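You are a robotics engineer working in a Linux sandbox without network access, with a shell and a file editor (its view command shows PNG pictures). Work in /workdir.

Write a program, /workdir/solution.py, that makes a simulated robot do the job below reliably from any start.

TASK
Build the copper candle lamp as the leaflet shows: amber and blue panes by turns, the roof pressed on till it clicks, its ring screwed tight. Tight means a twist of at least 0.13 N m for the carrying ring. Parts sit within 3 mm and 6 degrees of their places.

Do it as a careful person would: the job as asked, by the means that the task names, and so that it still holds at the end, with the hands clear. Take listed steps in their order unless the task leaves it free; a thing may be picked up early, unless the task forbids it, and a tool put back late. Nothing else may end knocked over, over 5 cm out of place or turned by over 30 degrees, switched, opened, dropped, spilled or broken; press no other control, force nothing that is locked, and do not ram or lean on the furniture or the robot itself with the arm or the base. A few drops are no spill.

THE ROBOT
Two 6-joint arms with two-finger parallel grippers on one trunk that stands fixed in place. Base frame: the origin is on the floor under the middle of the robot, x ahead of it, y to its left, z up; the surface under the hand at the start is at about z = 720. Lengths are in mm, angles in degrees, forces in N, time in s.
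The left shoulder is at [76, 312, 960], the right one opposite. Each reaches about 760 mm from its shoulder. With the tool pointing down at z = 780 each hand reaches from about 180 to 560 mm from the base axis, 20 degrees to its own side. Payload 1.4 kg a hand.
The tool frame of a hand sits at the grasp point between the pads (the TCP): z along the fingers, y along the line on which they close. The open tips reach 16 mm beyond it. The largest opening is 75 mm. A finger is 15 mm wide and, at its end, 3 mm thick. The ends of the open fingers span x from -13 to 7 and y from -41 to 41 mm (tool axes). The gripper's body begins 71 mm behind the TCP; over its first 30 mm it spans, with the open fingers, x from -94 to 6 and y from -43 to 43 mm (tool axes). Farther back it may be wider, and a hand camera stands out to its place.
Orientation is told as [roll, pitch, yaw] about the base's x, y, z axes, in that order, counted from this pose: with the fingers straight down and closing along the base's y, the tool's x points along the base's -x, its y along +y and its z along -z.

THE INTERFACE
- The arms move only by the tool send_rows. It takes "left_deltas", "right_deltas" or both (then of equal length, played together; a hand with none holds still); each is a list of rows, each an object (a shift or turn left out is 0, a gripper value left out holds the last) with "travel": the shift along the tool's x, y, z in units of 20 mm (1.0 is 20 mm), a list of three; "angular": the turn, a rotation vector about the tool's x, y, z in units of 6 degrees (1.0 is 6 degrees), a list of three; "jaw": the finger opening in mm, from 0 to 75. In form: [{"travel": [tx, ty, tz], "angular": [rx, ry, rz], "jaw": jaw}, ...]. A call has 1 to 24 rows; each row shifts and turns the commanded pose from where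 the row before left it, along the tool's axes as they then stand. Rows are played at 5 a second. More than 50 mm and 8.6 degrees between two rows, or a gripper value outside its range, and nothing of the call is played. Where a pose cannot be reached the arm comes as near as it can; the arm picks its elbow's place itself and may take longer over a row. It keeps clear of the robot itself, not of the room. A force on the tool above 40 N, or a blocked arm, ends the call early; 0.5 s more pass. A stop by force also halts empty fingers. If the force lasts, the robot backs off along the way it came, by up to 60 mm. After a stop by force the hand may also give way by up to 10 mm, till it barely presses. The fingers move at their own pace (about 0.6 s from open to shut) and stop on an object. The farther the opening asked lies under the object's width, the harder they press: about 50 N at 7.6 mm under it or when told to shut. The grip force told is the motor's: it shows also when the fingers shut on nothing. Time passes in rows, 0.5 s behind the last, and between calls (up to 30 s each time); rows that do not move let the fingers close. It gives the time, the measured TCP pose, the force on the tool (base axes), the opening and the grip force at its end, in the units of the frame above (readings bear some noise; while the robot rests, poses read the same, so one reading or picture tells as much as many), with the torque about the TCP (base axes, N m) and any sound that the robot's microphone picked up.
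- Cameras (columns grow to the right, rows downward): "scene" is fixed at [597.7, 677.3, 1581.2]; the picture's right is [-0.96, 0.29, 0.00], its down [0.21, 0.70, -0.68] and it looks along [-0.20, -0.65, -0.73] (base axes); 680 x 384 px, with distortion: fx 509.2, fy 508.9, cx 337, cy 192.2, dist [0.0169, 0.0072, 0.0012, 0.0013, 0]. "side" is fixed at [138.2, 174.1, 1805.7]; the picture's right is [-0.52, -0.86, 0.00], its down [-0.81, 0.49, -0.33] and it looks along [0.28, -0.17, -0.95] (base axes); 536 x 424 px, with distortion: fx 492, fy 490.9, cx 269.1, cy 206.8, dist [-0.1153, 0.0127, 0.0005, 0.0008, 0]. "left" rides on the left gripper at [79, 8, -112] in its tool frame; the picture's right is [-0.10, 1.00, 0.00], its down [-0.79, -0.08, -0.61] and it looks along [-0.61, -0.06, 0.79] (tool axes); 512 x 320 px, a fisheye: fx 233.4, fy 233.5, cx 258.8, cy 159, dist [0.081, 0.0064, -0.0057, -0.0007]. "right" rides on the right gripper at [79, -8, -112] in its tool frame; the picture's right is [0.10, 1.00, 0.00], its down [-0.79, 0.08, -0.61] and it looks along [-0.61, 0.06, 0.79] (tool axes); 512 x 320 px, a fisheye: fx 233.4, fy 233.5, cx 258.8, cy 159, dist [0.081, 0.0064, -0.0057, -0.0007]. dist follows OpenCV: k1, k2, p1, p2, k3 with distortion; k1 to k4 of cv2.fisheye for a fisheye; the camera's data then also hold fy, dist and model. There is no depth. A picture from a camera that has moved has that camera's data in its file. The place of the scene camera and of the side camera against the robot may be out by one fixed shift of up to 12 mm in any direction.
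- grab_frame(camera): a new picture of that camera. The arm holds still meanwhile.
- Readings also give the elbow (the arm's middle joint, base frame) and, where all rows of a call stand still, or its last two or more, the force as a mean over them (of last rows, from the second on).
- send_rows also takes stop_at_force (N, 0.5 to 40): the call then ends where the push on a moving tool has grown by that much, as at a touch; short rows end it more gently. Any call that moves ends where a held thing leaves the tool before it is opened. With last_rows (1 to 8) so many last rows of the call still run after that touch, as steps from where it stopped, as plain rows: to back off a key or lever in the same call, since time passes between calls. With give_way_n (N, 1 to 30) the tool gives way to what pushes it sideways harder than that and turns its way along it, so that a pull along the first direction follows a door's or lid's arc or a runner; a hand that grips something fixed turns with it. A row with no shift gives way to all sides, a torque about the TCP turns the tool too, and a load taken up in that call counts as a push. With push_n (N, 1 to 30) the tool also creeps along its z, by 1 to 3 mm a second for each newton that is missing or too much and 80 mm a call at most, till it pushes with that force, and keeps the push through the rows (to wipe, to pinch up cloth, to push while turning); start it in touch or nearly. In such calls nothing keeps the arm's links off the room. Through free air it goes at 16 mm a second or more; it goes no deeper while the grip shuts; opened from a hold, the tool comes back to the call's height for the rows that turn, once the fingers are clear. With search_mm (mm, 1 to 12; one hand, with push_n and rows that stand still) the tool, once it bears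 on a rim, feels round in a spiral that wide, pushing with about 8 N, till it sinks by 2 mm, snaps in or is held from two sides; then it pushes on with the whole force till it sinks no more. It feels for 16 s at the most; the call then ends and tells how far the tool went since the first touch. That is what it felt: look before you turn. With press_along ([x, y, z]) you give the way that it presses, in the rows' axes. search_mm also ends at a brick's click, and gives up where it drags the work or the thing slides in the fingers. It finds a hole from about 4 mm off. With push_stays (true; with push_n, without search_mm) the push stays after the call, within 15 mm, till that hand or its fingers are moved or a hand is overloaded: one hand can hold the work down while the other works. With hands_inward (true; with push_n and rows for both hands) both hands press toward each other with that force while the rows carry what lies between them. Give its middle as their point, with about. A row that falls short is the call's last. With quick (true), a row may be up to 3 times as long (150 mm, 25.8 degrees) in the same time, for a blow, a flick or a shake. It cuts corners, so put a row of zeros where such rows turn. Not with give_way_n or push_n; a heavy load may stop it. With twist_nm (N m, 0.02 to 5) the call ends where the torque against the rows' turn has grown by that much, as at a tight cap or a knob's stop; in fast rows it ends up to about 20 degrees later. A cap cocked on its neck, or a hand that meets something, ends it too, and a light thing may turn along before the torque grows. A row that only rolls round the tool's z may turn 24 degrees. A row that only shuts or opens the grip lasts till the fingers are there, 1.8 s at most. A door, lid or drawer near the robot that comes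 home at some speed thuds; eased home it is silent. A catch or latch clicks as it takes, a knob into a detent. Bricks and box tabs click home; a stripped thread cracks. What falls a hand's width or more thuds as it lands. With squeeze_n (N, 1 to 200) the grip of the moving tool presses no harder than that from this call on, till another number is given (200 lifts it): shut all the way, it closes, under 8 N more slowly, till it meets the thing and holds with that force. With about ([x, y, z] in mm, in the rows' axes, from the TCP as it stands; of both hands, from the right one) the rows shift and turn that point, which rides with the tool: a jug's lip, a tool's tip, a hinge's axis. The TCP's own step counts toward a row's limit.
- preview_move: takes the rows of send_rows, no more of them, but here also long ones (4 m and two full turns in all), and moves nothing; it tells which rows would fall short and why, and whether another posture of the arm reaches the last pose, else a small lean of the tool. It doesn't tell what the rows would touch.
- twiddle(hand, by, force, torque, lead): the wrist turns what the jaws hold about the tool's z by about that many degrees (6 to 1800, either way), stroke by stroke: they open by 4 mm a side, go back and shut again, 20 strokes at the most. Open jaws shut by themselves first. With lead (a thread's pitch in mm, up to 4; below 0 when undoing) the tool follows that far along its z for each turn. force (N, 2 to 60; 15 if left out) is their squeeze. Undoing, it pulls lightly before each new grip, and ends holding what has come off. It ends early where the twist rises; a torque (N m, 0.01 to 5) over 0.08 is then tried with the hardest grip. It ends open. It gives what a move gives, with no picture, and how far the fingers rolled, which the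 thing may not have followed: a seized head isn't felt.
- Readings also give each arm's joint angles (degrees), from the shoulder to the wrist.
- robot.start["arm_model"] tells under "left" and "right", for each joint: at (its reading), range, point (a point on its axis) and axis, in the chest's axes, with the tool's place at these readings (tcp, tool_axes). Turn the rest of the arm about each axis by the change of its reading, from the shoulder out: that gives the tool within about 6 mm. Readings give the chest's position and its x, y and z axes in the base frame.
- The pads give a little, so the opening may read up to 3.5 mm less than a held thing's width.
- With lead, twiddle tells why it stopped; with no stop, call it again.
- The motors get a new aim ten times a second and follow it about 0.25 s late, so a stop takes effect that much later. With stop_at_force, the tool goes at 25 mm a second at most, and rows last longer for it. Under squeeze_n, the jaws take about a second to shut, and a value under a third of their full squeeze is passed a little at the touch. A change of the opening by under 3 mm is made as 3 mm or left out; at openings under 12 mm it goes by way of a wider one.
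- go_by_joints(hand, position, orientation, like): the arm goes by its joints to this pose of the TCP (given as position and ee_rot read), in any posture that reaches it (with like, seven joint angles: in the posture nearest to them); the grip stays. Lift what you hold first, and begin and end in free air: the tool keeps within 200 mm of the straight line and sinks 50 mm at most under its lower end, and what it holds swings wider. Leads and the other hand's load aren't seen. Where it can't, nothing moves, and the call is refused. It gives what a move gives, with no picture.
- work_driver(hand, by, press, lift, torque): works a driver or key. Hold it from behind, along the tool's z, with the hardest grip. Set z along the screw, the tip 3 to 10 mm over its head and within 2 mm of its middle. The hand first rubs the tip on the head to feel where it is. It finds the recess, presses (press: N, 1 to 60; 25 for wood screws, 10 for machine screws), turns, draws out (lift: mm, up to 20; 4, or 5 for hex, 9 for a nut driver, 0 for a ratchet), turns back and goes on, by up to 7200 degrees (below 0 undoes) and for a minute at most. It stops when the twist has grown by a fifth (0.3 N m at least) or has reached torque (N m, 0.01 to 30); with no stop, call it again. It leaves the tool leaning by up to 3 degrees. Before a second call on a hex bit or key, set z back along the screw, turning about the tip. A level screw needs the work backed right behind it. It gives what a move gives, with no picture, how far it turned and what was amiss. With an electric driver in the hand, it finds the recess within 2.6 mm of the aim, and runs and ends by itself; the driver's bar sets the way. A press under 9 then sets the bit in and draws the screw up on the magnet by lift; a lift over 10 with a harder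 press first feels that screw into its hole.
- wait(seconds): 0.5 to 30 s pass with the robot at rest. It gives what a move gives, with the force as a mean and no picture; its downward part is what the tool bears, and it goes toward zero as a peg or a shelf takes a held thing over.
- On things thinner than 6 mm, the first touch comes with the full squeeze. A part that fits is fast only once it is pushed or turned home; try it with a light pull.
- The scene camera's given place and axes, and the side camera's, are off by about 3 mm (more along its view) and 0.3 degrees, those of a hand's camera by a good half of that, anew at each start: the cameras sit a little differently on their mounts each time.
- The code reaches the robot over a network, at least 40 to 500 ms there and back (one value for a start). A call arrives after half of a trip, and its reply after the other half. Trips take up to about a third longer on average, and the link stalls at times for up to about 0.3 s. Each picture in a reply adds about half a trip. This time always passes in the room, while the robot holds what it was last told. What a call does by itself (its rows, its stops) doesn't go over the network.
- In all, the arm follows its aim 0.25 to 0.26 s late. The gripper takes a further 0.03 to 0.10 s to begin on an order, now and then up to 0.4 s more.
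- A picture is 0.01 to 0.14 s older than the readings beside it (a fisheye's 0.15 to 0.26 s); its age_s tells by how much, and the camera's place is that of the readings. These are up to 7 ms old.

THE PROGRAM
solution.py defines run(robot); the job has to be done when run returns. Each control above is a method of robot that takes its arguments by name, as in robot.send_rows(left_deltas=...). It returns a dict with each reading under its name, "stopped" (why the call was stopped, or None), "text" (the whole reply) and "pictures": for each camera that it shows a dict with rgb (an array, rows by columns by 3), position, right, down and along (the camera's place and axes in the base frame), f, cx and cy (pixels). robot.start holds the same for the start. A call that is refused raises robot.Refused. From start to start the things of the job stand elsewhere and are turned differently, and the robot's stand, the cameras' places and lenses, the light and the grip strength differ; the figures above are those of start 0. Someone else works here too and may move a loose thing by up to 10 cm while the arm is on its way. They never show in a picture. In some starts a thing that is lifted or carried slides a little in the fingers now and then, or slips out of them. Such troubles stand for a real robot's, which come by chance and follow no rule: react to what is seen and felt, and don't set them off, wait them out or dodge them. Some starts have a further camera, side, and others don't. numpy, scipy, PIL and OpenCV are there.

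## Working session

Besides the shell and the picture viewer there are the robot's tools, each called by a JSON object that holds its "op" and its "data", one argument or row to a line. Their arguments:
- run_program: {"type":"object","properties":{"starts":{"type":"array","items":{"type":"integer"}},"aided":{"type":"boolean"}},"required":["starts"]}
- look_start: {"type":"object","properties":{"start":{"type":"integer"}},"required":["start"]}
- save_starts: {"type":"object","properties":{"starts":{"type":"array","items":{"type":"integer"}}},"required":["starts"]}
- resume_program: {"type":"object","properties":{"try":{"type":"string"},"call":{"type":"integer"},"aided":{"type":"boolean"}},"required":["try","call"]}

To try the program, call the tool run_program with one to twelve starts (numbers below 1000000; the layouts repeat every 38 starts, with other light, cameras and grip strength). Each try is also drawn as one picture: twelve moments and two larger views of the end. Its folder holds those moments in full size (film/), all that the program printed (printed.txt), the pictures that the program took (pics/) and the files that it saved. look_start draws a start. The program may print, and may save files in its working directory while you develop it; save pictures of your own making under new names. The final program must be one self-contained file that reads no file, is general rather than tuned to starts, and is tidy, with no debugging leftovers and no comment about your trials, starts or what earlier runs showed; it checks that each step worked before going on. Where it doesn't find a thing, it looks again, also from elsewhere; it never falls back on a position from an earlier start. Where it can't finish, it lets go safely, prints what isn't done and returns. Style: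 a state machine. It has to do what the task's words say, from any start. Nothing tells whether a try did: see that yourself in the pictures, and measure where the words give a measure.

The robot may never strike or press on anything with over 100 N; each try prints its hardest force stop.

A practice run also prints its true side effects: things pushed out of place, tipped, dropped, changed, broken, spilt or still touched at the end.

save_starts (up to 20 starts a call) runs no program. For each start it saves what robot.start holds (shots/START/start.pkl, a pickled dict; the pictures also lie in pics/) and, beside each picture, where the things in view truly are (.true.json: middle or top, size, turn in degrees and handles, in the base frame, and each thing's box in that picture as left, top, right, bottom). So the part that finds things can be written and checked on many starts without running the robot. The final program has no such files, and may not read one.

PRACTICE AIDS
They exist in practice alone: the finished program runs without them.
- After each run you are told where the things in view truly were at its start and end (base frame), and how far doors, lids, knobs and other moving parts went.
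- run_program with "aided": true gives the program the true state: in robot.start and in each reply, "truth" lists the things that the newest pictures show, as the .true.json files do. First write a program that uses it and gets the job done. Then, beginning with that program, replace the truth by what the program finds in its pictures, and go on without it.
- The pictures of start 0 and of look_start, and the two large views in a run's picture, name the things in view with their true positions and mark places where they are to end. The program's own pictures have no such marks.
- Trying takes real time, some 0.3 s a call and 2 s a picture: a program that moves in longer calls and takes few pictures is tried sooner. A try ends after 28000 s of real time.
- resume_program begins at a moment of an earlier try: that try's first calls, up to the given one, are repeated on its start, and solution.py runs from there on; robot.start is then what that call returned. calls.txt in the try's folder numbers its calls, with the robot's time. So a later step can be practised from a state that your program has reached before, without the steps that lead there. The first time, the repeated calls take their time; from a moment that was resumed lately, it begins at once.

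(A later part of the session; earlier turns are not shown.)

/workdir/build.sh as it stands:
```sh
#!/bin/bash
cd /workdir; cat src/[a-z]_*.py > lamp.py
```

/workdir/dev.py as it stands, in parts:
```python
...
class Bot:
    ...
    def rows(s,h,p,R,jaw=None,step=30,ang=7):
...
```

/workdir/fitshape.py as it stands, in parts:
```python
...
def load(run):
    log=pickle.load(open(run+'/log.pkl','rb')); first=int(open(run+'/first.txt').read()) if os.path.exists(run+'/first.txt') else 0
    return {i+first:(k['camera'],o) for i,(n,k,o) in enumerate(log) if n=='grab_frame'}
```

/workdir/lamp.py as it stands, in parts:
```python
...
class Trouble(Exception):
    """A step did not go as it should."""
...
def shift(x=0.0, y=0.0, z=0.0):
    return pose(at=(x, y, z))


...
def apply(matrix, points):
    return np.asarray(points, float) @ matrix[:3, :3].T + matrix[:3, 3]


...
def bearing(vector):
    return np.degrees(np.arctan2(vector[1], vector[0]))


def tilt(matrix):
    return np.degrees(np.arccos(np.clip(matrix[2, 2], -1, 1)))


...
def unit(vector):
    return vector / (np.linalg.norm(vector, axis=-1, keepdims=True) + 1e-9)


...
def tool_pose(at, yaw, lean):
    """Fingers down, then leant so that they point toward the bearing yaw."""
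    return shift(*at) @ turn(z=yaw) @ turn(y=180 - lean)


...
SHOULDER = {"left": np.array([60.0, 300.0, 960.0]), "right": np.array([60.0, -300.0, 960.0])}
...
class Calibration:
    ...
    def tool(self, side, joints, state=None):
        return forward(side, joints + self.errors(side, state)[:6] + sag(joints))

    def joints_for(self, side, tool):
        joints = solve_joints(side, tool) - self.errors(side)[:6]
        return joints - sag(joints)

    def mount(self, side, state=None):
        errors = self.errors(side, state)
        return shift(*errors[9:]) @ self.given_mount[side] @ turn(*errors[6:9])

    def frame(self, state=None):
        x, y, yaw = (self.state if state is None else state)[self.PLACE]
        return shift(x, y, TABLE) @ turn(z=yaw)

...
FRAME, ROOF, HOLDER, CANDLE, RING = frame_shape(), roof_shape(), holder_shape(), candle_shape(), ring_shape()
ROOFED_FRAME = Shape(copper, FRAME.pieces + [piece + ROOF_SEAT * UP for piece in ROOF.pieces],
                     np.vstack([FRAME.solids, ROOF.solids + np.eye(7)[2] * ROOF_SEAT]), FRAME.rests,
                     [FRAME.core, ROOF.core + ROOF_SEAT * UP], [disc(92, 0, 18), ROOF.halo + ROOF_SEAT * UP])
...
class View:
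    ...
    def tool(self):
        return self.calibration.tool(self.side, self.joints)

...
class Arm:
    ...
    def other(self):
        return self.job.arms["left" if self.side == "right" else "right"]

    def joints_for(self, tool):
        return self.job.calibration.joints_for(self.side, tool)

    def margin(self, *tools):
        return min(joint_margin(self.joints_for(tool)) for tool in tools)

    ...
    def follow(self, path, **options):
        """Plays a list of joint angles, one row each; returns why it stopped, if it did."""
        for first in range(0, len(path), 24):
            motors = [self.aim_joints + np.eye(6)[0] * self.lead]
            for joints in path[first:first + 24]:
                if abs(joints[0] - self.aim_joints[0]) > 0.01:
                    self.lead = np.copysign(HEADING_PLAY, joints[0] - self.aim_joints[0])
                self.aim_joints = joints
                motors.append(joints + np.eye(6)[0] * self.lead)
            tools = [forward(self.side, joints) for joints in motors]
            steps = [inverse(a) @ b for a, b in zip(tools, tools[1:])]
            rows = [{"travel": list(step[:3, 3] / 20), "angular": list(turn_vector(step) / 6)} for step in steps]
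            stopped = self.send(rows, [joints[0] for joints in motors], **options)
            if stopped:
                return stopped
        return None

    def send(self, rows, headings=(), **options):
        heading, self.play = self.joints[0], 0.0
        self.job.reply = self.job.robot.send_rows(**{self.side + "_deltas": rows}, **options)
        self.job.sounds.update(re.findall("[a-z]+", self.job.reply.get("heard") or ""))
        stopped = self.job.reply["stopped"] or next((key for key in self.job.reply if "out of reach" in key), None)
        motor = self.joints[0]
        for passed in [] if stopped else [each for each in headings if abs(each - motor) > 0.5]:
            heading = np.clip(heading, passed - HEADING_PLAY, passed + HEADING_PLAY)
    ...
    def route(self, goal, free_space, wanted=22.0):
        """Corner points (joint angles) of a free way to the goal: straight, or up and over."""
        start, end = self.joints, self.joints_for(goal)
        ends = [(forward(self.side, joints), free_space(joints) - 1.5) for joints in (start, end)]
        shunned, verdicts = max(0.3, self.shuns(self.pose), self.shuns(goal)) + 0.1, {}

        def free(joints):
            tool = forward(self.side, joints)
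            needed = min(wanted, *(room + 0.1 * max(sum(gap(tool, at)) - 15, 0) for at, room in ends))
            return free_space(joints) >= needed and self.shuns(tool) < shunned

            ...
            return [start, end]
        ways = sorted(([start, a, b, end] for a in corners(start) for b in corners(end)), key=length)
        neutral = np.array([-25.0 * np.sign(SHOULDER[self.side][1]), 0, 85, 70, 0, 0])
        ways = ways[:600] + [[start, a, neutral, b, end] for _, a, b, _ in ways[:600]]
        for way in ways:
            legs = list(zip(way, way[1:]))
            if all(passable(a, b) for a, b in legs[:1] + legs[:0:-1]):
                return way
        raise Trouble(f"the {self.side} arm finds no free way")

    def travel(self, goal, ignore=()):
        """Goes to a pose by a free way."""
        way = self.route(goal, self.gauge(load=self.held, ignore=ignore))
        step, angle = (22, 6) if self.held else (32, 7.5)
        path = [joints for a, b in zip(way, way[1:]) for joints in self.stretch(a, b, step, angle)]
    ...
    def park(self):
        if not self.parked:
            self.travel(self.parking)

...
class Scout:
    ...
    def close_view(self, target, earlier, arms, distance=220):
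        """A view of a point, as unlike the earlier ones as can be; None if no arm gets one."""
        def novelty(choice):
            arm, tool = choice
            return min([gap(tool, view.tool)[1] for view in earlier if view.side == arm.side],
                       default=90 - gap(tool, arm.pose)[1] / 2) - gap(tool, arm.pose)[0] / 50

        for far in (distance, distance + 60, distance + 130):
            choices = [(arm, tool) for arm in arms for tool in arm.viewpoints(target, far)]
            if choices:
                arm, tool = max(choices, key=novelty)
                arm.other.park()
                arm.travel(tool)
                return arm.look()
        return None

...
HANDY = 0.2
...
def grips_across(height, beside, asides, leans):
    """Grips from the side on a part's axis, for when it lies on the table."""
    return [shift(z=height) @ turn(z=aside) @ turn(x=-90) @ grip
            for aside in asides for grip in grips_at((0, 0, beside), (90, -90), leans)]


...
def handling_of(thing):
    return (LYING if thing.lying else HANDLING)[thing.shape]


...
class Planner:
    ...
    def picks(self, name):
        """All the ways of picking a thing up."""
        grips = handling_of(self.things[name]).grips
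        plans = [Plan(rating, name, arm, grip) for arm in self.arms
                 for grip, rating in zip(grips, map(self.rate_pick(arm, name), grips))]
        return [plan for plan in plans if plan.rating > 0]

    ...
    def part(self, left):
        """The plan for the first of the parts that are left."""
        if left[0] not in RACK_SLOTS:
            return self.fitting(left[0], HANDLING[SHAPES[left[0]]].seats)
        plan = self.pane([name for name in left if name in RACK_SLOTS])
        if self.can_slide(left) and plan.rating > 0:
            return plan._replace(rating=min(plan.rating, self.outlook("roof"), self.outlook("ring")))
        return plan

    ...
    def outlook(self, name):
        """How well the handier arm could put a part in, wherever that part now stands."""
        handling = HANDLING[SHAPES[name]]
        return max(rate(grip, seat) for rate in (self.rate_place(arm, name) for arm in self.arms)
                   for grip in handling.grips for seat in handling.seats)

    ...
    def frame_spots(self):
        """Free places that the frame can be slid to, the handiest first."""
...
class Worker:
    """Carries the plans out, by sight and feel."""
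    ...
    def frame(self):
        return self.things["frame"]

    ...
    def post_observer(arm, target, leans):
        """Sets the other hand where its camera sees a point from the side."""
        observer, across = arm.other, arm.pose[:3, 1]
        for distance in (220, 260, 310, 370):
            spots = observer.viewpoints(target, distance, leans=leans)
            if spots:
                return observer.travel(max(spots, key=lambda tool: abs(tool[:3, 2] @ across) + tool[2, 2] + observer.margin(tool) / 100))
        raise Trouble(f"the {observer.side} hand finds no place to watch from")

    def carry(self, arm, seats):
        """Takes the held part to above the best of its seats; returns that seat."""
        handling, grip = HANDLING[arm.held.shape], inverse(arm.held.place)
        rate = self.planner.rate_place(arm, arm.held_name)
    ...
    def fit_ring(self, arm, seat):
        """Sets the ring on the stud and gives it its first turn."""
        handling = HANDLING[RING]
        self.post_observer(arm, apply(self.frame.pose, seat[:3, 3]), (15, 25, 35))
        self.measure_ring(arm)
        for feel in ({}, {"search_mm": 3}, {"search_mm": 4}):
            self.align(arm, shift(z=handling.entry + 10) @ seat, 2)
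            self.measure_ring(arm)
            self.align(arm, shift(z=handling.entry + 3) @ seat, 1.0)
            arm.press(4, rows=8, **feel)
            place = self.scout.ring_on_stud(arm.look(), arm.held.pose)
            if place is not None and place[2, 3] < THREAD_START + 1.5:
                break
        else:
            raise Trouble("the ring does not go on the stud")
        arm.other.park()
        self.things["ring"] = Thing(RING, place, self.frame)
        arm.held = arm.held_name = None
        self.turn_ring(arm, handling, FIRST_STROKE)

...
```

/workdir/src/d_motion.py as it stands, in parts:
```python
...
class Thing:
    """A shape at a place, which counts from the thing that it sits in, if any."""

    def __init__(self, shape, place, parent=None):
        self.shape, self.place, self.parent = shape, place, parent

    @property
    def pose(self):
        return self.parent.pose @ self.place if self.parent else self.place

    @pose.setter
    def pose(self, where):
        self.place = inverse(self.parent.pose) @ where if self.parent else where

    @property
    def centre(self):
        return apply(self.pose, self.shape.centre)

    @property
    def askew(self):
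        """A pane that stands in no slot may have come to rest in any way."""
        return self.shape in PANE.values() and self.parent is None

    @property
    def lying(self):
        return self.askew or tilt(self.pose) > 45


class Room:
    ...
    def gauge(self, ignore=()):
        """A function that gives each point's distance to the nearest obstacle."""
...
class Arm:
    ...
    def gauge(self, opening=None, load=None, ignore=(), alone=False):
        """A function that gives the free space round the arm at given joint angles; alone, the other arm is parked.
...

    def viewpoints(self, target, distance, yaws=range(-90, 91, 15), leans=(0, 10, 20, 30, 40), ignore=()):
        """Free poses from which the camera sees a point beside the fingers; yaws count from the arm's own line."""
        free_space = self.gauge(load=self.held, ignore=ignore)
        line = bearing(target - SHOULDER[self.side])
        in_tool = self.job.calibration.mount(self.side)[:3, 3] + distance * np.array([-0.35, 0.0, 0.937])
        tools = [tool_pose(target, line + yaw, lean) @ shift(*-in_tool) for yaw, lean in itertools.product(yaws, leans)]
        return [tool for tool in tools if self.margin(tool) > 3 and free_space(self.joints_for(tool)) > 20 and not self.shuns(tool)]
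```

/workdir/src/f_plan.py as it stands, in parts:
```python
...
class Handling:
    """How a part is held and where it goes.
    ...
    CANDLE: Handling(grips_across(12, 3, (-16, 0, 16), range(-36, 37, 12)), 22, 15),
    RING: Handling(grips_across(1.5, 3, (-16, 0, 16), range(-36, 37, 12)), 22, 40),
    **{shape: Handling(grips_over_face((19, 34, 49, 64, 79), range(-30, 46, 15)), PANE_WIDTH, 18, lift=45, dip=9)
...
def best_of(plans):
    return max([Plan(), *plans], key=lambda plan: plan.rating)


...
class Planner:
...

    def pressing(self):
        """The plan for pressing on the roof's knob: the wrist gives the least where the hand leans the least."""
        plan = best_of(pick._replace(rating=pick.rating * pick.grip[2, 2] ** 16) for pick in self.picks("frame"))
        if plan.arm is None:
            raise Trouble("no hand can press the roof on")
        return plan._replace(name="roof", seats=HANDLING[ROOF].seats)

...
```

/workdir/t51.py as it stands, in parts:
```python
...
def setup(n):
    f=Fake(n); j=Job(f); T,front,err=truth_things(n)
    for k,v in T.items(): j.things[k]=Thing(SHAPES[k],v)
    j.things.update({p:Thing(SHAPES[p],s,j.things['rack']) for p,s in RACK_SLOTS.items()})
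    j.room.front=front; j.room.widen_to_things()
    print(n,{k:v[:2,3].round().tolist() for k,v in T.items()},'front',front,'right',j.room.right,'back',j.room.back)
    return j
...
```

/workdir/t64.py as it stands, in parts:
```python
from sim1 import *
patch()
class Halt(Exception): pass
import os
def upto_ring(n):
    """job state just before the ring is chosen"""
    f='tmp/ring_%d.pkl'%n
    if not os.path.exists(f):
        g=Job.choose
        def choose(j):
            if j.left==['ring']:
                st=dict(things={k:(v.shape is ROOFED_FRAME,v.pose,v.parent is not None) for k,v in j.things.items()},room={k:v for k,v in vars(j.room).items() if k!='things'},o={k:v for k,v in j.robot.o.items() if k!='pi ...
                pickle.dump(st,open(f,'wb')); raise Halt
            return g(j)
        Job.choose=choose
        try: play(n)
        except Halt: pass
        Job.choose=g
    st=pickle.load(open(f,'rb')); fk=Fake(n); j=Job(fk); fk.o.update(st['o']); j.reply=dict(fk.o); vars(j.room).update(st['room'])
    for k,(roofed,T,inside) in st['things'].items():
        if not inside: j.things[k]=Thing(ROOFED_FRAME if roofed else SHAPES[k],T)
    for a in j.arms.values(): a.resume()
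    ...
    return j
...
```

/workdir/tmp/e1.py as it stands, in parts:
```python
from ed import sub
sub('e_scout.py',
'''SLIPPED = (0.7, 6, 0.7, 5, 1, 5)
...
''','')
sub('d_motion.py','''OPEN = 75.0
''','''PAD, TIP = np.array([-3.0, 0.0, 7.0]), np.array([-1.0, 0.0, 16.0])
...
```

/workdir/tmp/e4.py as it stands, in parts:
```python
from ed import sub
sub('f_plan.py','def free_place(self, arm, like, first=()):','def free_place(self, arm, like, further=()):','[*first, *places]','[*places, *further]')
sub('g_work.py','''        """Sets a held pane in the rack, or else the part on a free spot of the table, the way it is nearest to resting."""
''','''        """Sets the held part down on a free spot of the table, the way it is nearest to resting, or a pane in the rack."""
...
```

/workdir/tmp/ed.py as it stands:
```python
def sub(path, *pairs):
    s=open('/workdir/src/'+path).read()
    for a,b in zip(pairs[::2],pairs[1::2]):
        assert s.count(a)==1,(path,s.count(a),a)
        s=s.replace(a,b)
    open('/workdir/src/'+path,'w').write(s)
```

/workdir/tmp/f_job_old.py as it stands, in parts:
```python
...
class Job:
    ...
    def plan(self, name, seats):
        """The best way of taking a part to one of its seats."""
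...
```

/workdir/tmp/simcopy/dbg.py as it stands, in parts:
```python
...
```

```bash
cd /workdir/tmp && cat > e5.py <<'EOF'
from ed import sub
sub('d_motion.py',
'''    def viewpoints(self, target, distance, yaws=range(-90, 91, 15), leans=(0, 10, 20, 30, 40), ignore=()):
        """Free poses from which the camera sees a point beside the fingers; yaws count from the arm's own line."""
        free_space = self.gauge(load=self.held, ignore=ignore)
        line = bearing(target - SHOULDER[self.side])
        in_tool = self.job.calibration.mount(self.side)[:3, 3] + distance * np.array([-0.35, 0.0, 0.937])
        tools = [tool_pose(target, line + yaw, lean) @ shift(*-in_tool) for yaw, lean in itertools.product(yaws, leans)]
''','''    @property
    def eye(self):
        """The camera's place in the tool's frame."""
        return self.job.calibration.mount(self.side)[:3, 3]

    def viewpoints(self, target, distance, leans=(0, 10, 20, 30, 40), asides=(0,)):
        """Free poses from which the camera sees a point past the fingertips, in the picture's middle or aside."""
        free_space, line = self.gauge(load=self.held), bearing(target - SHOULDER[self.side])
        tools = [tool_pose(target, line + yaw, lean) @ shift(*-self.eye - distance * unit(np.array([-0.35, aside, 0.937])))
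                 for yaw, lean, aside in itertools.product(range(-90, 91, 15), leans, asides)]
''')
EOF
python3 e5.py; cd ..; ./build.sh; cat > t66.py <<'EOF'
from t64 import *
L.print=lambda *a: None
class Stop(Exception): pass
def po(arm,target,leans):
    ob=arm.other; out=''
    for d in (220,260,310,370):
        old=ob.viewpoints(target,d,(15,25,35)); sp=ob.viewpoints(target,d,(15,25,35,45,55,65),(-0.6,-0.3,0,0.3,0.6))
        sg=[unit(target-apply(t,ob.eye)) for t in sp]
        b=max(sg,key=lambda s:abs(s@arm.pose[:3,1])) if sp else None
        out+=' | %d: %d %2d %s'%(d,len(old),len(sp),'a%.2f z%.2f'%(abs(b@arm.pose[:3,1]),b[2]) if sp else '           ')
    print('%2d'%n,arm.side[0],'lean %.0f'%(180-tilt(arm.pose)),out,flush=True)
    raise Stop
Worker.post_observer=staticmethod(po)
for n in map(int,sys.argv[1:]):
    j=upto_ring(n); s=j.choose
    try:
        while s: s=s()
    except Stop: pass
    except Trouble as e: print(n,e)
EOF
(python3 t66.py $(seq 0 18) > tmp/s1.txt 2>&1 &  python3 t66.py $(seq 19 37) > tmp/s2.txt 2>&1; wait); cat tmp/s1.txt tmp/s2.txt
```

```text
 0 l lean 40  | 220: 0  4 a1.00 z-0.07 | 260: 0 41 a1.00 z-0.08 | 310: 0 80 a1.00 z-0.08 | 370: 2 101 a1.00 z-0.08
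 1 l lean 40  | 220: 0  2 a1.00 z-0.07 | 260: 0 37 a1.00 z-0.07 | 310: 0 71 a1.00 z-0.07 | 370: 2 100 a1.00 z-0.07
 2 l lean 40  | 220: 0  1 a0.99 z-0.07 | 260: 0 17 a0.97 z-0.21 | 310: 0 42 a0.94 z-0.08 | 370: 2 65 a0.90 z-0.24
 3 l lean 40  | 220: 0  5 a1.00 z-0.07 | 260: 0 42 a1.00 z-0.08 | 310: 0 71 a1.00 z-0.08 | 370: 2 85 a0.94 z-0.08
 4 l lean 20  | 220: 0  3 a0.99 z-0.07 | 260: 0 45 a0.99 z-0.08 | 310: 0 84 a0.99 z-0.08 | 370: 5 61 a0.93 z-0.36
 5 l lean 40  | 220: 0  7 a0.99 z-0.07 | 260: 0 44 a1.00 z-0.08 | 310: 1 77 a1.00 z-0.08 | 370: 3 50 a0.93 z-0.36
 6 l lean 20  | 220: 0  4 a0.99 z-0.07 | 260: 0 30 a0.99 z-0.07 | 310: 0 56 a0.94 z-0.08 | 370: 4 68 a0.90 z-0.24
 7 l lean 40  | 220: 0  2 a1.00 z-0.07 | 260: 0 37 a1.00 z-0.08 | 310: 0 73 a1.00 z-0.08 | 370: 2 94 a0.96 z-0.08
 8 l lean 40  | 220: 0  2 a1.00 z-0.07 | 260: 0 37 a1.00 z-0.08 | 310: 0 72 a1.00 z-0.08 | 370: 2 94 a0.98 z-0.07
 9 l lean 40  | 220: 0  1 a0.99 z-0.07 | 260: 0 19 a0.98 z-0.08 | 310: 0 40 a0.93 z-0.08 | 370: 2 66 a0.89 z-0.21
10 l lean 40  | 220: 0  4 a0.99 z-0.07 | 260: 0 39 a0.99 z-0.08 | 310: 0 77 a0.99 z-0.08 | 370: 2 92 a0.99 z-0.08
11 l lean 40  | 220: 0  2 a1.00 z-0.07 | 260: 0 39 a1.00 z-0.08 | 310: 0 74 a1.00 z-0.08 | 370: 2 68 a0.90 z-0.36
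12 l lean 30  | 220: 0  2 a0.99 z-0.07 | 260: 0 39 a1.00 z-0.08 | 310: 0 85 a1.00 z-0.08 | 370: 3 91 a0.97 z-0.25
13 l lean 40  | 220: 0  4 a0.99 z-0.07 | 260: 0 17 a0.97 z-0.21 | 310: 1 27 a0.90 z-0.41 | 370: 1 33 a0.83 z-0.49
14 l lean 40  | 220: 0  3 a0.99 z-0.07 | 260: 0 41 a1.00 z-0.08 | 310: 0 59 a0.97 z-0.21 | 370: 2 82 a0.93 z-0.07
15 l lean 20  | 220: 0  3 a0.99 z-0.07 | 260: 0 40 a0.99 z-0.08 | 310: 0 70 a0.99 z-0.08 | 370: 3 108 a0.99 z-0.08
16 l lean 40  | 220: 0  5 a0.98 z-0.07 | 260: 0 41 a1.00 z-0.07 | 310: 1 79 a1.00 z-0.07 | 370: 2 74 a0.95 z-0.08
17 l lean 40  | 220: 0  2 a1.00 z-0.07 | 260: 0 37 a1.00 z-0.08 | 310: 0 73 a1.00 z-0.08 | 370: 2 104 a1.00 z-0.07
18 l lean 30  | 220: 0  3 a0.99 z-0.07 | 260: 0 39 a1.00 z-0.07 | 310: 0 85 a1.00 z-0.07 | 370: 3 98 a0.98 z-0.21
19 l lean 40  | 220: 0  2 a1.00 z-0.07 | 260: 0 37 a1.00 z-0.08 | 310: 0 72 a1.00 z-0.08 | 370: 2 103 a1.00 z-0.07
20 l lean 40  | 220: 0  4 a0.99 z-0.07 | 260: 0 40 a1.00 z-0.08 | 310: 0 75 a1.00 z-0.08 | 370: 2 100 a0.97 z-0.21
21 l lean 40  | 220: 0  5 a1.00 z-0.07 | 260: 0 42 a1.00 z-0.08 | 310: 0 80 a1.00 z-0.08 | 370: 2 83 a0.95 z-0.08
22 l lean 40  | 220: 0  4 a0.87 z-0.07 | 260: 0 42 a1.00 z-0.07 | 310: 1 84 a1.00 z-0.07 | 370: 2 100 a1.00 z-0.07
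23 l lean 40  | 220: 0  8 a1.00 z-0.07 | 260: 0 46 a1.00 z-0.07 | 310: 1 84 a1.00 z-0.08 | 370: 3 65 a0.96 z-0.21
24 l lean 10  | 220: 0  4 a0.99 z-0.07 | 260: 0 44 a0.99 z-0.08 | 310: 0 90 a0.99 z-0.08 | 370: 4 100 a0.99 z-0.08
25 l lean 40  | 220: 0  3 a0.99 z-0.07 | 260: 0 39 a0.99 z-0.08 | 310: 0 59 a0.99 z-0.08 | 370: 2 86 a0.93 z-0.08
26 l lean 40  | 220: 0  5 a1.00 z-0.07 | 260: 0 42 a1.00 z-0.08 | 310: 0 76 a1.00 z-0.08 | 370: 2 110 a1.00 z-0.08
27 l lean 40  | 220: 0  0             | 260: 0 11 a0.91 z-0.21 | 310: 0 25 a0.86 z-0.36 | 370: 0 52 a0.79 z-0.49
28 l lean 40  | 220: 0  0             | 260: 0  3 a0.67 z-0.08 | 310: 0  6 a0.66 z-0.24 | 370: 0 29 a0.63 z-0.40
29 l lean 40  | 220: 0  5 a1.00 z-0.07 | 260: 0 41 a1.00 z-0.08 | 310: 0 63 a0.98 z-0.21 | 370: 2 65 a0.91 z-0.25
30 l lean 40  | 220: 0  1 a1.00 z-0.07 | 260: 0 17 a0.97 z-0.21 | 310: 0 38 a0.93 z-0.07 | 370: 1 59 a0.86 z-0.36
31 r lean 30  | 220: 0 12 a0.97 z-0.07 | 260: 0 72 a0.98 z-0.21 | 310: 4 118 a0.98 z-0.21 | 370: 6 117 a1.00 z-0.08
32 no hand can put the ring in
33 l lean 40  | 220: 0  4 a0.99 z-0.07 | 260: 0 40 a1.00 z-0.08 | 310: 0 75 a1.00 z-0.08 | 370: 2 106 a1.00 z-0.08
34 l lean 30  | 220: 0  0             | 260: 0  6 a0.72 z-0.08 | 310: 0 17 a0.78 z-0.36 | 370: 0 45 a0.70 z-0.49
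35 l lean 30  | 220: 0  4 a0.99 z-0.07 | 260: 0 41 a1.00 z-0.08 | 310: 0 82 a1.00 z-0.08 | 370: 4 74 a0.99 z-0.08
36 l lean 30  | 220: 0  4 a0.99 z-0.07 | 260: 0 41 a0.99 z-0.08 | 310: 0 81 a0.99 z-0.08 | 370: 4 59 a0.93 z-0.36
37 l lean 40  | 220: 0  1 a0.99 z-0.07 | 260: 0 20 a0.99 z-0.08 | 310: 0 42 a0.93 z-0.08 | 370: 2 67 a0.89 z-0.21
```

```bash
cd /workdir/tmp && cat > e6.py <<'EOF'
from ed import sub
sub('g_work.py',
'''        observer, across = arm.other, arm.pose[:3, 1]
        for distance in (220, 260, 310, 370):
            spots = observer.viewpoints(target, distance, leans=leans)
            if spots:
                return observer.travel(max(spots, key=lambda tool: abs(tool[:3, 2] @ across) + tool[2, 2] + observer.margin(tool) / 100))
        raise Trouble(f"the {observer.side} hand finds no place to watch from")
''','''        observer, across = arm.other, arm.pose[:3, 1]

        def merit(tool):
            sight = target - apply(tool, observer.eye)
            square = abs(unit(sight) @ across) + unit(sight)[2] - abs(unit(sight) @ tool[:3, 1]) / 3
            return square - np.linalg.norm(sight) / 300 + min(observer.margin(tool), 20) / 100

        spots = [tool for distance in (220, 260, 310, 370) for tool in observer.viewpoints(target, distance, leans, (-0.5, -0.25, 0, 0.25, 0.5))]
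        observer.travel(*sorted(spots, key=merit, reverse=True)[:12:2])
''',
'(15, 25, 35))','(15, 25, 35, 45))')
sub('d_motion.py',
'''        """Corner points (joint angles) of a free way to the goal: straight, or up and over."""
''','''        """Corner points (joint angles) of a free way to the goal: straight, or up and over; None if there is none."""
''',
'''        raise Trouble(f"the {self.side} arm finds no free way")

    def travel(self, goal, ignore=()):
        """Goes to a pose by a free way."""
        way = self.route(goal, self.gauge(load=self.held, ignore=ignore))
''','''        return None

    def travel(self, *goals):
        """Goes to the first of some poses to which there is a free way."""
        free_space = self.gauge(load=self.held)
        way = next(filter(None, (self.route(goal, free_space) for goal in goals)), None)
        if way is None:
            raise Trouble(f"the {self.side} arm finds no free way")
''')
sub('e_scout.py',
'''                arm, tool = max(choices, key=novelty)
                arm.other.park()
                arm.travel(tool)
''','''                choices.sort(key=novelty, reverse=True)
                arm = choices[0][0]
                arm.other.park()
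                arm.travel(*[tool for each, tool in choices if each is arm][:4])
''')
sub('f_plan.py',
'''            return plan._replace(rating=min(plan.rating, self.outlook("roof"), self.outlook("ring")))
''','''            far = max(np.linalg.norm((self.things["frame"].centre - shoulder)[:2]) for shoulder in SHOULDER.values())
            return plan._replace(rating=min(plan.rating, self.outlook("roof"), self.outlook("ring"), HANDY / 2 if far > 535 else 1))
''')
EOF
python3 e6.py; cd ..; ./build.sh; grep -n "travel(.*ignore" lamp.py; cat > t66.py <<'EOF'
from t64 import *
L.print=lambda *a: None
class Stop(Exception): pass
g=Worker.post_observer
def po(arm,target,leans):
    ob=arm.other; t0=time.time(); g(arm,target,leans); t=ob.pose; s=target-apply(t,ob.eye); d=np.linalg.norm(s); s=s/d
    print('%2d'%n,arm.side[0],'d%.0f lean%.0f a%.2f z%.2f aside%.2f m%.0f %.0fs'%(d,180-tilt(t),abs(s@arm.pose[:3,1]),s[2],s@t[:3,1],ob.margin(t),time.time()-t0),end=' | ',flush=True)
    raise Stop
Worker.post_observer=staticmethod(po)
for n in map(int,sys.argv[1:]):
    j=upto_ring(n); s=j.choose
    try:
        while s: s=s()
    except Stop: pass
    except Trouble as e: print(n,e)
EOF
(python3 t66.py $(seq 0 18) > tmp/s1.txt 2>&1 &  python3 t66.py $(seq 19 37) > tmp/s2.txt 2>&1; wait); cat tmp/s1.txt tmp/s2.txt
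```

```text
 0 l d310 lean45 a0.91 z-0.41 aside-0.00 m42 0s |  1 l d310 lean45 a0.91 z-0.41 aside-0.00 m24 0s |  2 l d310 lean45 a0.91 z-0.41 aside-0.00 m43 0s |  3 l d310 lean45 a0.91 z-0.41 aside-0.00 m43 0s |  4 l d260 lean45 a0.92 z-0.37 aside-0.45 m25 0s |  5 l d310 lean45 a0.91 z-0.41 aside-0.00 m35 0s |  6 l d260 lean45 a0.93 z-0.37 aside-0.45 m30 0s |  7 l d310 lean45 a0.91 z-0.41 aside-0.00 m25 0s |  8 l d310 lean45 a0.91 z-0.41 aside-0.00 m25 0s |  9 l d310 lean45 a0.90 z-0.41 aside-0.00 m44 0s | 10 l d310 lean45 a0.90 z-0.41 aside-0.00 m40 0s | 11 l d310 lean45 a0.91 z-0.41 aside-0.00 m24 0s | 12 l d310 lean45 a0.91 z-0.41 aside-0.00 m42 0s | 13 l d310 lean45 a0.90 z-0.41 aside0.00 m43 0s | 14 l d310 lean45 a0.91 z-0.41 aside-0.00 m43 0s | 15 l d310 lean45 a0.90 z-0.41 aside-0.00 m25 0s | 16 l d310 lean45 a0.91 z-0.41 aside-0.00 m42 0s | 17 l d310 lean45 a0.91 z-0.41 aside-0.00 m25 0s | 18 l d310 lean45 a0.91 z-0.41 aside-0.00 m42 0s | 19 l d310 lean45 a0.91 z-0.41 aside-0.00 m25 0s | 20 l d310 lean45 a0.91 z-0.41 aside-0.00 m43 0s | 21 l d310 lean45 a0.91 z-0.41 aside-0.00 m42 0s | 22 l d310 lean45 a0.91 z-0.41 aside-0.00 m41 0s | 23 l d310 lean45 a0.91 z-0.41 aside-0.00 m37 0s | 24 l d260 lean45 a0.92 z-0.37 aside-0.45 m29 0s | 25 l d310 lean45 a0.90 z-0.41 aside-0.00 m43 0s | 26 l d310 lean45 a0.91 z-0.41 aside-0.00 m43 0s | 27 l d310 lean45 a0.86 z-0.40 aside-0.24 m35 0s | 28 l d310 lean45 a0.59 z-0.37 aside0.45 m50 0s | 29 l d310 lean45 a0.91 z-0.41 aside-0.00 m41 0s | 30 l d310 lean45 a0.91 z-0.41 aside-0.00 m42 0s | 31 r d310 lean45 a0.91 z-0.41 aside-0.00 m41 0s | 32 no hand can put the ring in
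33 l d310 lean45 a0.91 z-0.41 aside-0.00 m43 0s | 34 l d311 lean45 a0.64 z-0.37 aside0.45 m61 0s | 35 l d310 lean45 a0.91 z-0.41 aside-0.00 m36 0s | 36 l d310 lean45 a0.90 z-0.41 aside-0.00 m35 0s | 37 l d260 lean45 a0.85 z-0.37 aside0.45 m64 0s | 
```

```bash
cd /workdir && cat > t67.py <<'EOF'
from t64 import *
n=int(sys.argv[1]); j=upto_ring(n); th=j.things['ring']; h=handling_of(th)
print({k:xyz(v.pose) for k,v in j.things.items()},vars(j.room)['right'],j.room.front,j.room.back,j.room.left)
print('axis bearing',bearing(th.pose[:3,2]),'picks',[(p.arm.side,round(p.rating,2)) for p in j.planner.picks('ring')])
for arm in j.arms.values():
    fs=arm.gauge(h.gape,ignore=('ring',),alone=True); rows=[]
    for aside in (-32,-16,0,16,32):
      for lean in range(-60,61,12):
        for g in grips_across(1.5,3,(aside,),(lean,)):
            tool=th.pose@g; tools=[tool,tool@STANDOFF,shift(z=30)@tool]
            m=arm.margin(*tools); r=min(fs(arm.joints_for(t)) for t in tools)
            rows.append((min(m,r),round(m),round(r),aside,lean,round(bearing(-tool[:3,0])),round(180-tilt(tool))))
    print(arm.side,[r[1:] for r in sorted(rows,reverse=True)[:8]])
EOF
python3 t67.py 32
```

```text
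{'frame': '[437.0 40.0 720.0 yaw -64.6 tilt 0.0]', 'ring': '[285.2 -21.8 733.0 yaw 87.0 tilt 102.5]', 'rack': '[478.2 217.0 720.0 yaw 175.0 tilt 0.0]'} -319.89895197598145 261.0 577.8727590270925 400.0
axis bearing -3.000000000000008 picks []
left [(15, 0, 16, 12, -6, 16), (1, 0, -16, -24, -176, 19), (-1, 0, 0, -24, 177, 12), (-1, 0, 16, -24, 170, 19), (-4, 0, 16, -12, 174, 16), (-2, -5, 32, -12, 171, 31), (-5, -5, 0, -12, 177, 0), (-1, -6, 32, -24, 164, 32)]
right [(56, 0, 16, 12, -6, 16), (2, 0, 0, -24, 177, 12), (2, 0, -16, -24, -176, 19), (4, 0, 16, -24, 170, 19), (-4, 0, 16, -12, 174, 16), (41, -5, 32, 12, -9, 31), (-3, -5, 0, -12, 177, 0), (-4, -5, 32, -12, 171, 31)]
```

View /workdir/shots/32/pics/000_scene.png

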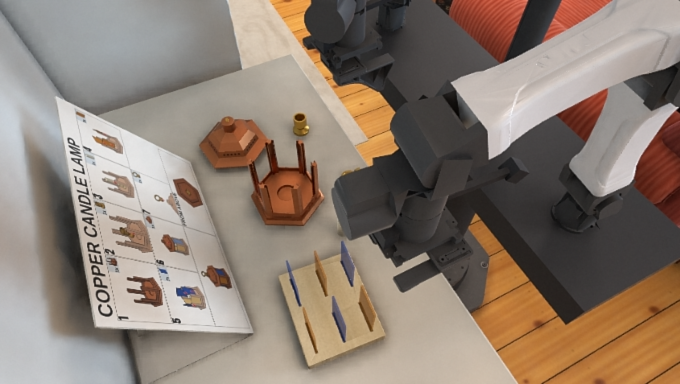

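```bash
cd /workdir && cat > t68.py <<'EOF'
from t51 import *
n=int(sys.argv[1]); j=setup(n); P=j.planner; fr=j.things['frame']; print(xyz(fr.pose),'ring picks now',max([p.rating for p in P.picks('ring')],default=0))
del j.things['holder'],j.things['candle']
left=list(ORDER[2:]); here=fr.pose
spots=P.frame_spots()
for x in range(350,470,20):
    row=''
    for y in range(-100,121,20):
        fr.pose=shift(x,y,TABLE); fr.shape=ROOFED_FRAME
        row+=' %.2f'%max([p.rating for p in P.picks('ring')],default=0)
    print(x,row)
fr.shape=FRAME
for s in spots:
    fr.pose=s; r=P.part(left).rating; fr.shape=ROOFED_FRAME
    print(xyz(s),'%.2f'%r,'%.2f'%max([p.rating for p in P.picks('ring')],default=0)); fr.shape=FRAME
EOF
python3 t68.py 32
```

```text
32 {'frame': [452.0, -39.0], 'roof': [504.0, -226.0], 'holder': [349.0, -200.0], 'candle': [385.0, 88.0], 'ring': [285.0, -22.0], 'rack': [478.0, 217.0]} front 261.0 right -319.89895197598145 back 577.8727590270925
[452.0 -39.0 720.0 yaw -89.0 tilt 0.0] ring picks now 0.5525817658183769
350  0.00 0.00 0.00 0.00 0.00 0.00 0.00 0.00 0.00 0.00 0.00 0.61
370  0.00 0.00 0.00 0.00 0.00 0.00 0.00 0.00 0.00 0.00 0.16 0.61
390  0.00 0.00 0.00 0.00 0.00 0.00 0.00 0.00 0.00 0.00 0.51 0.61
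410  0.00 0.00 0.00 0.00 0.00 0.00 0.00 0.00 0.00 0.00 0.56 0.61
430  0.00 0.00 0.00 0.00 0.00 0.00 0.00 0.00 0.00 0.41 0.61 0.61
450  0.31 0.00 0.00 0.00 0.00 0.00 0.00 0.00 0.49 0.55 0.61 0.61
[437.0 40.0 720.0 yaw -64.6 tilt 0.0] 0.42 0.00
[445.0 32.0 720.0 yaw -64.8 tilt 0.0] 0.41 0.00
[445.0 24.0 720.0 yaw -65.6 tilt 0.0] 0.41 0.00
[429.0 24.0 720.0 yaw -66.8 tilt 0.0] 0.42 0.00
[437.0 16.0 720.0 yaw -67.0 tilt 0.0] 0.41 0.00
[445.0 8.0 720.0 yaw -67.2 tilt 0.0] 0.40 0.00
[461.0 8.0 720.0 yaw -66.1 tilt 0.0] 0.34 0.26
[445.0 0.0 720.0 yaw -67.9 tilt 0.0] 0.39 0.00
[429.0 0.0 720.0 yaw -69.1 tilt 0.0] 0.41 0.00
[469.0 16.0 720.0 yaw -64.8 tilt 0.0] 0.31 0.55
```

```bash
cd /workdir/tmp && cat > e7.py <<'EOF'
from ed import sub
sub('f_plan.py',
'''            far = max(np.linalg.norm((self.things["frame"].centre - shoulder)[:2]) for shoulder in SHOULDER.values())
            return plan._replace(rating=min(plan.rating, self.outlook("roof"), self.outlook("ring"), HANDY / 2 if far > 535 else 1))
''','''            rating = min(plan.rating, self.outlook("roof"), self.outlook("ring"), 2 * HANDY)
            return plan._replace(rating=rating * 0.4 ** self.drawbacks())
''',
'''    def pressing(self):
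''','''    def drawbacks(self):
        """Counts one if the lamp would stand too far off for either hand to turn its ring, and one if it would block that ring."""
        frame = self.things["frame"]
        far = max(np.linalg.norm((frame.centre - shoulder)[:2]) for shoulder in SHOULDER.values()) > 535
        frame.shape = ROOFED_FRAME
        blocked = best_of(self.picks("ring")).rating < HANDY
        frame.shape = FRAME
        return int(far) + int(blocked)

    def pressing(self):
''')
EOF
python3 e7.py; cd ..; ./build.sh; (python3 sim1.py $(seq 0 2 37) > tmp/s1.txt 2>&1 &  python3 sim1.py $(seq 1 2 37) > tmp/s2.txt 2>&1; wait); cat tmp/s1.txt tmp/s2.txt | sort -n | sed -E 's/ [ab][123]([LR])0\.[0-9]+/\1/g; s/!The lamp is built.//' | cut -c1-220
```

```text
0  hrR0.49 ceL1.00 SLIDE:feR0.40LLLLLL rfR1.00 !pressL10 MOVE:rgR0.20 rgR0.65*  strokes 12 rows 1907 29s
1  hrR0.49 ceL1.00LLLLLL rfR1.00 !pressR17 rgR0.45*  strokes 12 rows 1758 14s
2  hrL0.49 ceL1.00 SLIDE:feR0.40LLLLLL rfR0.98 !pressL10 rgR0.46*  strokes 12 rows 1864 19s
3  hrR0.48 ceR0.99 SLIDE:feR0.40LLLLLL rfR0.99 !pressL10 rgR0.63*  strokes 12 rows 1796 20s
4  hrL0.49 ceL0.99 SLIDE:feR0.40LLLLLL rfR1.00 !pressL10 MOVE:rgR0.22 rgR0.62*  strokes 12 rows 1886 22s
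5  hrR0.49 ceR0.99 SLIDE:feR0.40LLLLRL rfR0.99 !pressL10 rgR0.66*  strokes 12 rows 1908 21s
6  hrL0.49 ceL0.92LLLLLL rfR1.00 !pressL10 MOVE:rgR0.21 rgR0.67*  strokes 12 rows 1812 19s
7  SLIDE:feR0.30 hrR0.30 ceR0.96 SLIDE:feR0.40LLLLLL rfR1.00 !pressL10 rgR0.53*  strokes 12 rows 1837 18s
8  hrL0.33 ceL0.86 SLIDE:feR0.16LLLLLL rfR1.00 !pressL10 rgR0.11*  strokes 12 rows 1828 49s
9  hrR0.44 ceL1.00 SLIDE:feR0.40LLLLLL rfR0.95 !pressL10 rgR0.09*  strokes 12 rows 1903 36s
10  hrR0.49 ceL1.00LLLLLL rfR0.99 !pressR10 rgR0.63*  strokes 12 rows 1788 15s
11  hrR0.46 ceR0.99 SLIDE:feR0.39LLLLLL rfR1.00 !pressR17 rgR0.54*  strokes 12 rows 1838 16s
12  hrL0.37 MOVE:ceL0.20 ceL0.99LLLLLL rfR1.00 !pressL10 MOVE:rgR0.18 rgR0.59*  strokes 12 rows 1891 37s
13  hrR0.42 ceL1.00LLLLLL rfR1.00 !pressR10 rgR0.67*  strokes 12 rows 1826 16s
14  MOVE:hrR0.43 hrR0.49 ceR0.99 SLIDE:feL0.40LLLLLL rfR0.99 !pressL10 rgR0.66*  strokes 12 rows 1915 23s
15  hrL0.49 ceL0.99 SLIDE:feR0.40LLLLLL rfR1.00 !pressL10 rgR0.54*  strokes 12 rows 1843 16s
16  hrR0.49 ceR1.00LLLLLL rfR1.00 !pressL10 rgR0.15*  strokes 12 rows 1853 21s
17  MOVE:hrR0.45 hrL0.45 ceL1.00 SLIDE:feR0.40LLLLLL rfR1.00 !pressL10 rgR0.66*  strokes 12 rows 1968 18s
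18  hrL0.49 ceL1.00 SLIDE:feR0.40LLLLLL rfR0.99 !pressL10 rgR0.51*  strokes 12 rows 1834 18s
19  SLIDE:feL0.49 hrL0.49 ceL1.00LLLLLL rfR1.00 !pressL10 rgR0.67*  strokes 12 rows 1875 18s
20  hrL0.40 ceL0.84 SLIDE:feR0.40LLLLLL rfR1.00 !pressL10 MOVE:rgR0.11 rgR0.67*  strokes 12 rows 1948 31s
21  hrR0.45 ceR0.99 SLIDE:feR0.40LLLLLL rfR1.00 !pressL10 rgR0.60*  strokes 12 rows 1828 18s
22  hrR0.49 ceR1.00 SLIDE:feL0.40LLLLLL rfR1.00 !pressL10 rgR0.66*  strokes 12 rows 1820 19s
23  hrR0.49 ceR1.00 SLIDE:feL0.40LLLLLL rfR0.99 !pressL10 rgR0.66*  strokes 12 rows 1858 22s
24  hrR0.49 ceL1.00 SLIDE:feR0.40LLLLLL rfR1.00 !pressL10 rgR0.65* !Setback: the left arm can't reach along its line  strokes 13 rows 1964 20s
25  MOVE:hrR0.48 hrL0.49 ceL0.97 SLIDE:feL0.40LLLLLL rfR0.99 !pressL10 rgR0.63*  strokes 12 rows 1936 23s
26  hrL0.49 ceL0.99 SLIDE:feR0.40LLLLLL rfR1.00 !pressL10 rgR0.63*  strokes 12 rows 1853 18s
27  hrL0.37 ceL1.00 SLIDE:feR0.40LLLLLL rfR0.91 !pressL10 rgR0.56*  strokes 12 rows 1849 19s
28  hrR0.48 ceL1.00LLLLLL rfR0.72 !pressR17 rgR0.44*  strokes 12 rows 1795 14s
29  hrR0.49 ceL1.00 SLIDE:feL0.40LLLLLL rfR0.99 !pressL10 rgR0.60*  strokes 12 rows 1806 19s
30  hrL0.30 ceL0.83 SLIDE:feL0.40LLLLLL rfR0.95 !pressL10 rgR0.67*  strokes 12 rows 1806 18s
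31  hrR0.49 ceR0.38 SLIDE:feR0.40LLLLLL rfR1.00 !pressL17 rgR0.79  strokes 12 rows 1745 16s
32  hrR0.49 ceL0.99 SLIDE:feR0.34LLLLLL rfR0.98 !pressL17 rgL0.25*  strokes 12 rows 1809 24s
33  hrR0.49 ceL1.00 SLIDE:feR0.40LLLLLL rfR1.00 !pressL10 rgR0.61*  strokes 12 rows 1874 18s
34  SLIDE:feL0.39 hrR0.39 ceL1.00LLLLLL rfR0.93 !pressL17 rgR0.46*  strokes 12 rows 1808 24s
35  hrL0.49 ceR1.00 SLIDE:feL0.40LLLLLL rfR1.00 !pressL10 rgR0.62*  strokes 12 rows 1911 19s
36  hrL0.49 ceR1.00 SLIDE:feL0.40LLLLLL rfR1.00 !pressL10 rgR0.67*  strokes 12 rows 1880 19s
37  hrL0.49 ceL0.99 SLIDE:feL0.40LLLLLL rfR1.00 !pressL10 rgR0.60*  strokes 12 rows 1784 18s
```

```bash
cd /workdir && rm tmp/ring_{8,9,16,32,34,20,27}.pkl; (for n in 8 9 32; do python3 t67.py $n; done > tmp/s1.txt & for n in 16 20 34; do python3 t67.py $n; done > tmp/s2.txt; wait); cat tmp/s1.txt tmp/s2.txt | cut -c1-260
```

```text
{'frame': '[433.0 56.0 720.0 yaw -3.2 tilt 0.0]', 'ring': '[400.3 -73.5 733.0 yaw 96.0 tilt 102.5]', 'rack': '[549.0 227.7 720.0 yaw 179.0 tilt 0.0]'} -351.2378727928072 361.0 683.7861287923944 400.0
axis bearing 6.000000000000005 picks [('right', np.float64(0.12))]
left [(56, 3, 0, 48, 6, 36), (44, 3, 0, 60, 6, 48), (1, 5, 0, -48, -174, 36), (0, 5, 0, -36, -174, 24), (30, 0, 0, 24, 6, 12), (46, 0, 0, 36, 6, 24), (4, -1, -16, -36, -164, 28), (6, -1, -16, -48, -160, 38)]
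right [(45, 3, 0, 48, 6, 36), (33, 3, 0, 60, 6, 48), (34, 1, 0, 12, 6, 0), (46, 0, 16, 12, 3, 16), (54, 0, 0, 24, 6, 12), (60, 0, 0, 36, 6, 24), (24, -1, 16, 0, 6, 20), (11, -1, 0, 0, 6, 12)]
{'frame': '[391.0 80.0 720.0 yaw 56.4 tilt 0.0]', 'ring': '[402.5 -210.9 733.0 yaw -80.0 tilt 102.5]', 'rack': '[530.2 307.2 720.0 yaw 164.0 tilt 0.0]'} -305.0 311.0 644.0 488.16852572861376
axis bearing -170.0 picks [('right', np.float64(0.09)), ('right', np.float64(0.2)), ('right', np.float64(0.23))]
left [(9, -1, 16, -12, -166, 29), (13, -2, 16, 12, 14, 29), (28, -3, 16, 24, 18, 40), (35, -3, 16, 36, 24, 51), (-4, 0, 16, 12, -173, 16), (10, -5, 16, -24, -162, 40), (-1, -5, 32, 12, -176, 31), (14, -5, 32, -12, 4, 31)]
right [(11, 3, 0, 36, 10, 48), (2, 3, 0, -36, 10, 24), (24, 2, 0, 24, 10, 37), (40, 0, 16, -12, 7, 16), (40, 0, 0, 12, 10, 24), (25, 0, 0, -24, 10, 12), (20, 0, 16, -24, 3, 19), (57, -1, 0, 0, 10, 12)]
{'frame': '[461.0 8.0 720.0 yaw -66.1 tilt 0.0]', 'ring': '[285.2 -21.8 733.0 yaw 87.0 tilt 102.5]', 'rack': '[478.2 217.0 720.0 yaw 175.0 tilt 0.0]'} -319.89895197598145 261.0 577.8727590270925 400.0
axis bearing -3.000000000000008 picks [('left', np.float64(0.25)), ('right', np.float64(0.25))]
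left [(39, 2, 0, 12, -3, 0), (60, 0, -16, 12, 0, 16), (15, 0, 16, 12, -6, 16), (1, 0, -16, -24, -176, 19), (-1, 0, 0, -24, 177, 12), (-1, 0, 16, -24, 170, 19), (-4, 0, 16, -12, 174, 16), (50, -5, -32, 12, 3, 31)]
right [(44, 2, 0, 12, -3, 0), (56, 0, 16, 12, -6, 16), (23, 0, -16, 12, 0, 16), (2, 0, 0, -24, 177, 12), (2, 0, -16, -24, -176, 19), (4, 0, 16, -24, 170, 19), (-3, -2, 0, -12, 177, 0), (-4, 0, 16, -12, 174, 16)]
{'frame': '[379.0 42.0 720.0 yaw -91.0 tilt 0.0]', 'ring': '[455.8 -273.8 733.0 yaw 177.0 tilt 102.5]', 'rack': '[481.5 302.5 720.0 yaw -147.0 tilt 0.0]'} -335.0 311.0 637.3482641976059 491.91173072641294
axis bearing 87.00000000000001 picks [('right', np.float64(0.15)), ('right', np.float64(0.08)), ('right', np.float64(0.5)), ('right', np.float64(0.56))]
left [(1, -3, -16, 36, -107, 51), (-1, -8, -32, 24, -108, 48), (29, -8, -32, 36, -118, 57), (-10, 4, 0, 36, -93, 48), (-10, 0, -32, -36, -74, 37), (-10, -1, 16, 36, -79, 51), (-10, -3, -16, 24, -101, 40), (-10, -8, 0, 12, -93, 24)]
right [(20, 5, 0, -24, 87, 37), (30, 5, 0, -12, 87, 25), (2, 3, 0, 24, -93, 37), (11, 2, 0, 12, -93, 24), (51, -1, -16, -12, 83, 29), (-1, -1, 16, -12, 91, 29), (13, -2, -16, 12, -97, 29), (4, -2, 16, 12, -89, 29)]
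{'frame': '[383.0 64.0 720.0 yaw -66.2 tilt 0.0]', 'ring': '[443.0 -277.7 733.0 yaw -138.0 tilt 102.5]', 'rack': '[463.3 249.7 720.0 yaw -170.0 tilt 0.0]'} -345.0 311.0 695.8989519759814 425.53069810938945
axis bearing 132.00000000000003 picks [('right', np.float64(0.39)), ('right', np.float64(0.37)), ('right', np.float64(0.19)), ('right', np.float64(0.13))]
left [(8, -3, 16, 36, -34, 51), (-4, 3, 0, 36, -48, 48), (7, -8, 32, 36, -23, 57), (-10, 3, 0, -24, -48, 12), (-10, 0, 0, -12, -48, 0), (-10, -2, -16, 36, -62, 51), (-10, -2, -16, -24, -41, 19), (-10, -3, -16, 24, -56, 40)]
right [(5, 5, 0, -24, 132, 36), (50, 3, 0, 24, -48, 37), (42, 3, 0, 36, -48, 48), (3, 5, 0, -12, 132, 24), (6, -1, 16, 0, 132, 20), (9, -1, 16, -12, 136, 29), (-1, -2, 0, 0, 132, 12), (3, -2, 16, 12, 129, 16)]
{'frame': '[487.0 48.0 720.0 yaw -120.5 tilt 0.0]', 'ring': '[358.0 -30.6 733.0 yaw 106.0 tilt 102.5]', 'rack': '[531.0 240.0 720.0 yaw 162.0 tilt 0.0]'} -308.63228904878144 311.0 633.1929475429957 422.47099349133435
axis bearing 15.999999999999995 picks [('left', np.float64(0.36)), ('left', np.float64(0.32)), ('left', np.float64(0.44)), ('right', np.float64(0.47))]
left [(11, 6, 0, -24, -164, 12), (14, 5, 0, -36, -164, 24), (17, 5, 0, -48, -164, 36), (49, 4, 0, 36, 16, 24), (40, 3, 0, 60, 16, 48), (45, 0, 0, 48, 16, 36), (9, 0, 16, -24, -171, 19), (13, 0, -16, -24, -157, 19)]
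right [(57, 4, 0, 36, 16, 24), (31, 3, 0, 60, 16, 48), (43, 0, 0, 48, 16, 36), (64, -1, 16, 24, 9, 19), (61, -2, -16, 36, 26, 28), (47, -2, 16, 36, 6, 28), (53, -3, -16, 48, 30, 38), (34, -3, 16, 48, 2, 38)]
```

```bash
cd /workdir/tmp && cat > e8.py <<'EOF'
from ed import sub
sub('f_plan.py','RING: Handling(grips_across(1.5, 3, (-16, 0, 16), range(-36, 37, 12)), 22, 40),','RING: Handling(grips_across(1.5, 3, (-16, 0, 16), range(-48, 61, 12)), 22, 40),')
EOF
python3 e8.py; cd ..; ./build.sh; python3 - <<'EOF'
import re,glob,pickle,numpy as np
# which things did 'someone' move, and how
for d in sorted(glob.glob('/workdir/runs/03[15]*/log.pkl')):
    lg=pickle.load(open(d,'rb')); last={}; out=[]
    for i,(nm,kw,o) in enumerate(lg):
        seen={}
        for t in o.get('truth') or []: seen.setdefault(t['name'],[]).append(t)
        for k,v in seen.items():
            if 'pane' in k and 'rack' not in k or k not in ('copper frame','copper roof','candle holder','short candle','carrying ring','pane rack'): continue
            t=v[0]; c=np.array(t['centre'])
            if k in last and np.linalg.norm(c-last[k][0])>25 and abs(c[2]-last[k][0][2])<1.5 and i-last[k][2]<8 and min(o.get('left_grasp_force',0) or 0,9)+min(o.get('right_grasp_force',0) or 0,9)<3 and not any((l[2].get('left_grasp_force') or 0)>3 or (l[2].get('right_grasp_force') or 0)>3 for l in lg[last[k][2]:i]): out.append('%s@%d %s yaw%+.0f'%(k,i,(c-last[k][0])[:2],t['yaw']-last[k][1]))
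            last[k]=(c,t['yaw'],i)
    print(d.split('/')[3],out)
EOF
```

```text
031_start11 []
031_start12 []
031_start16 []
031_start2 []
031_start20 []
031_start4 []
031_start5 ['copper frame@37 [-55. -73.] yaw+0']
031_start6 []
031_start7 []
031_start9 ['copper roof@275 [-6. 85.] yaw-1']
035_start41 []
035_start53 []
035_start55 ['candle holder@71 [38. 64.] yaw+4']
035_start56 []
035_start57 []
035_start59 ['copper frame@23 [ 31. -44.] yaw-1']
```

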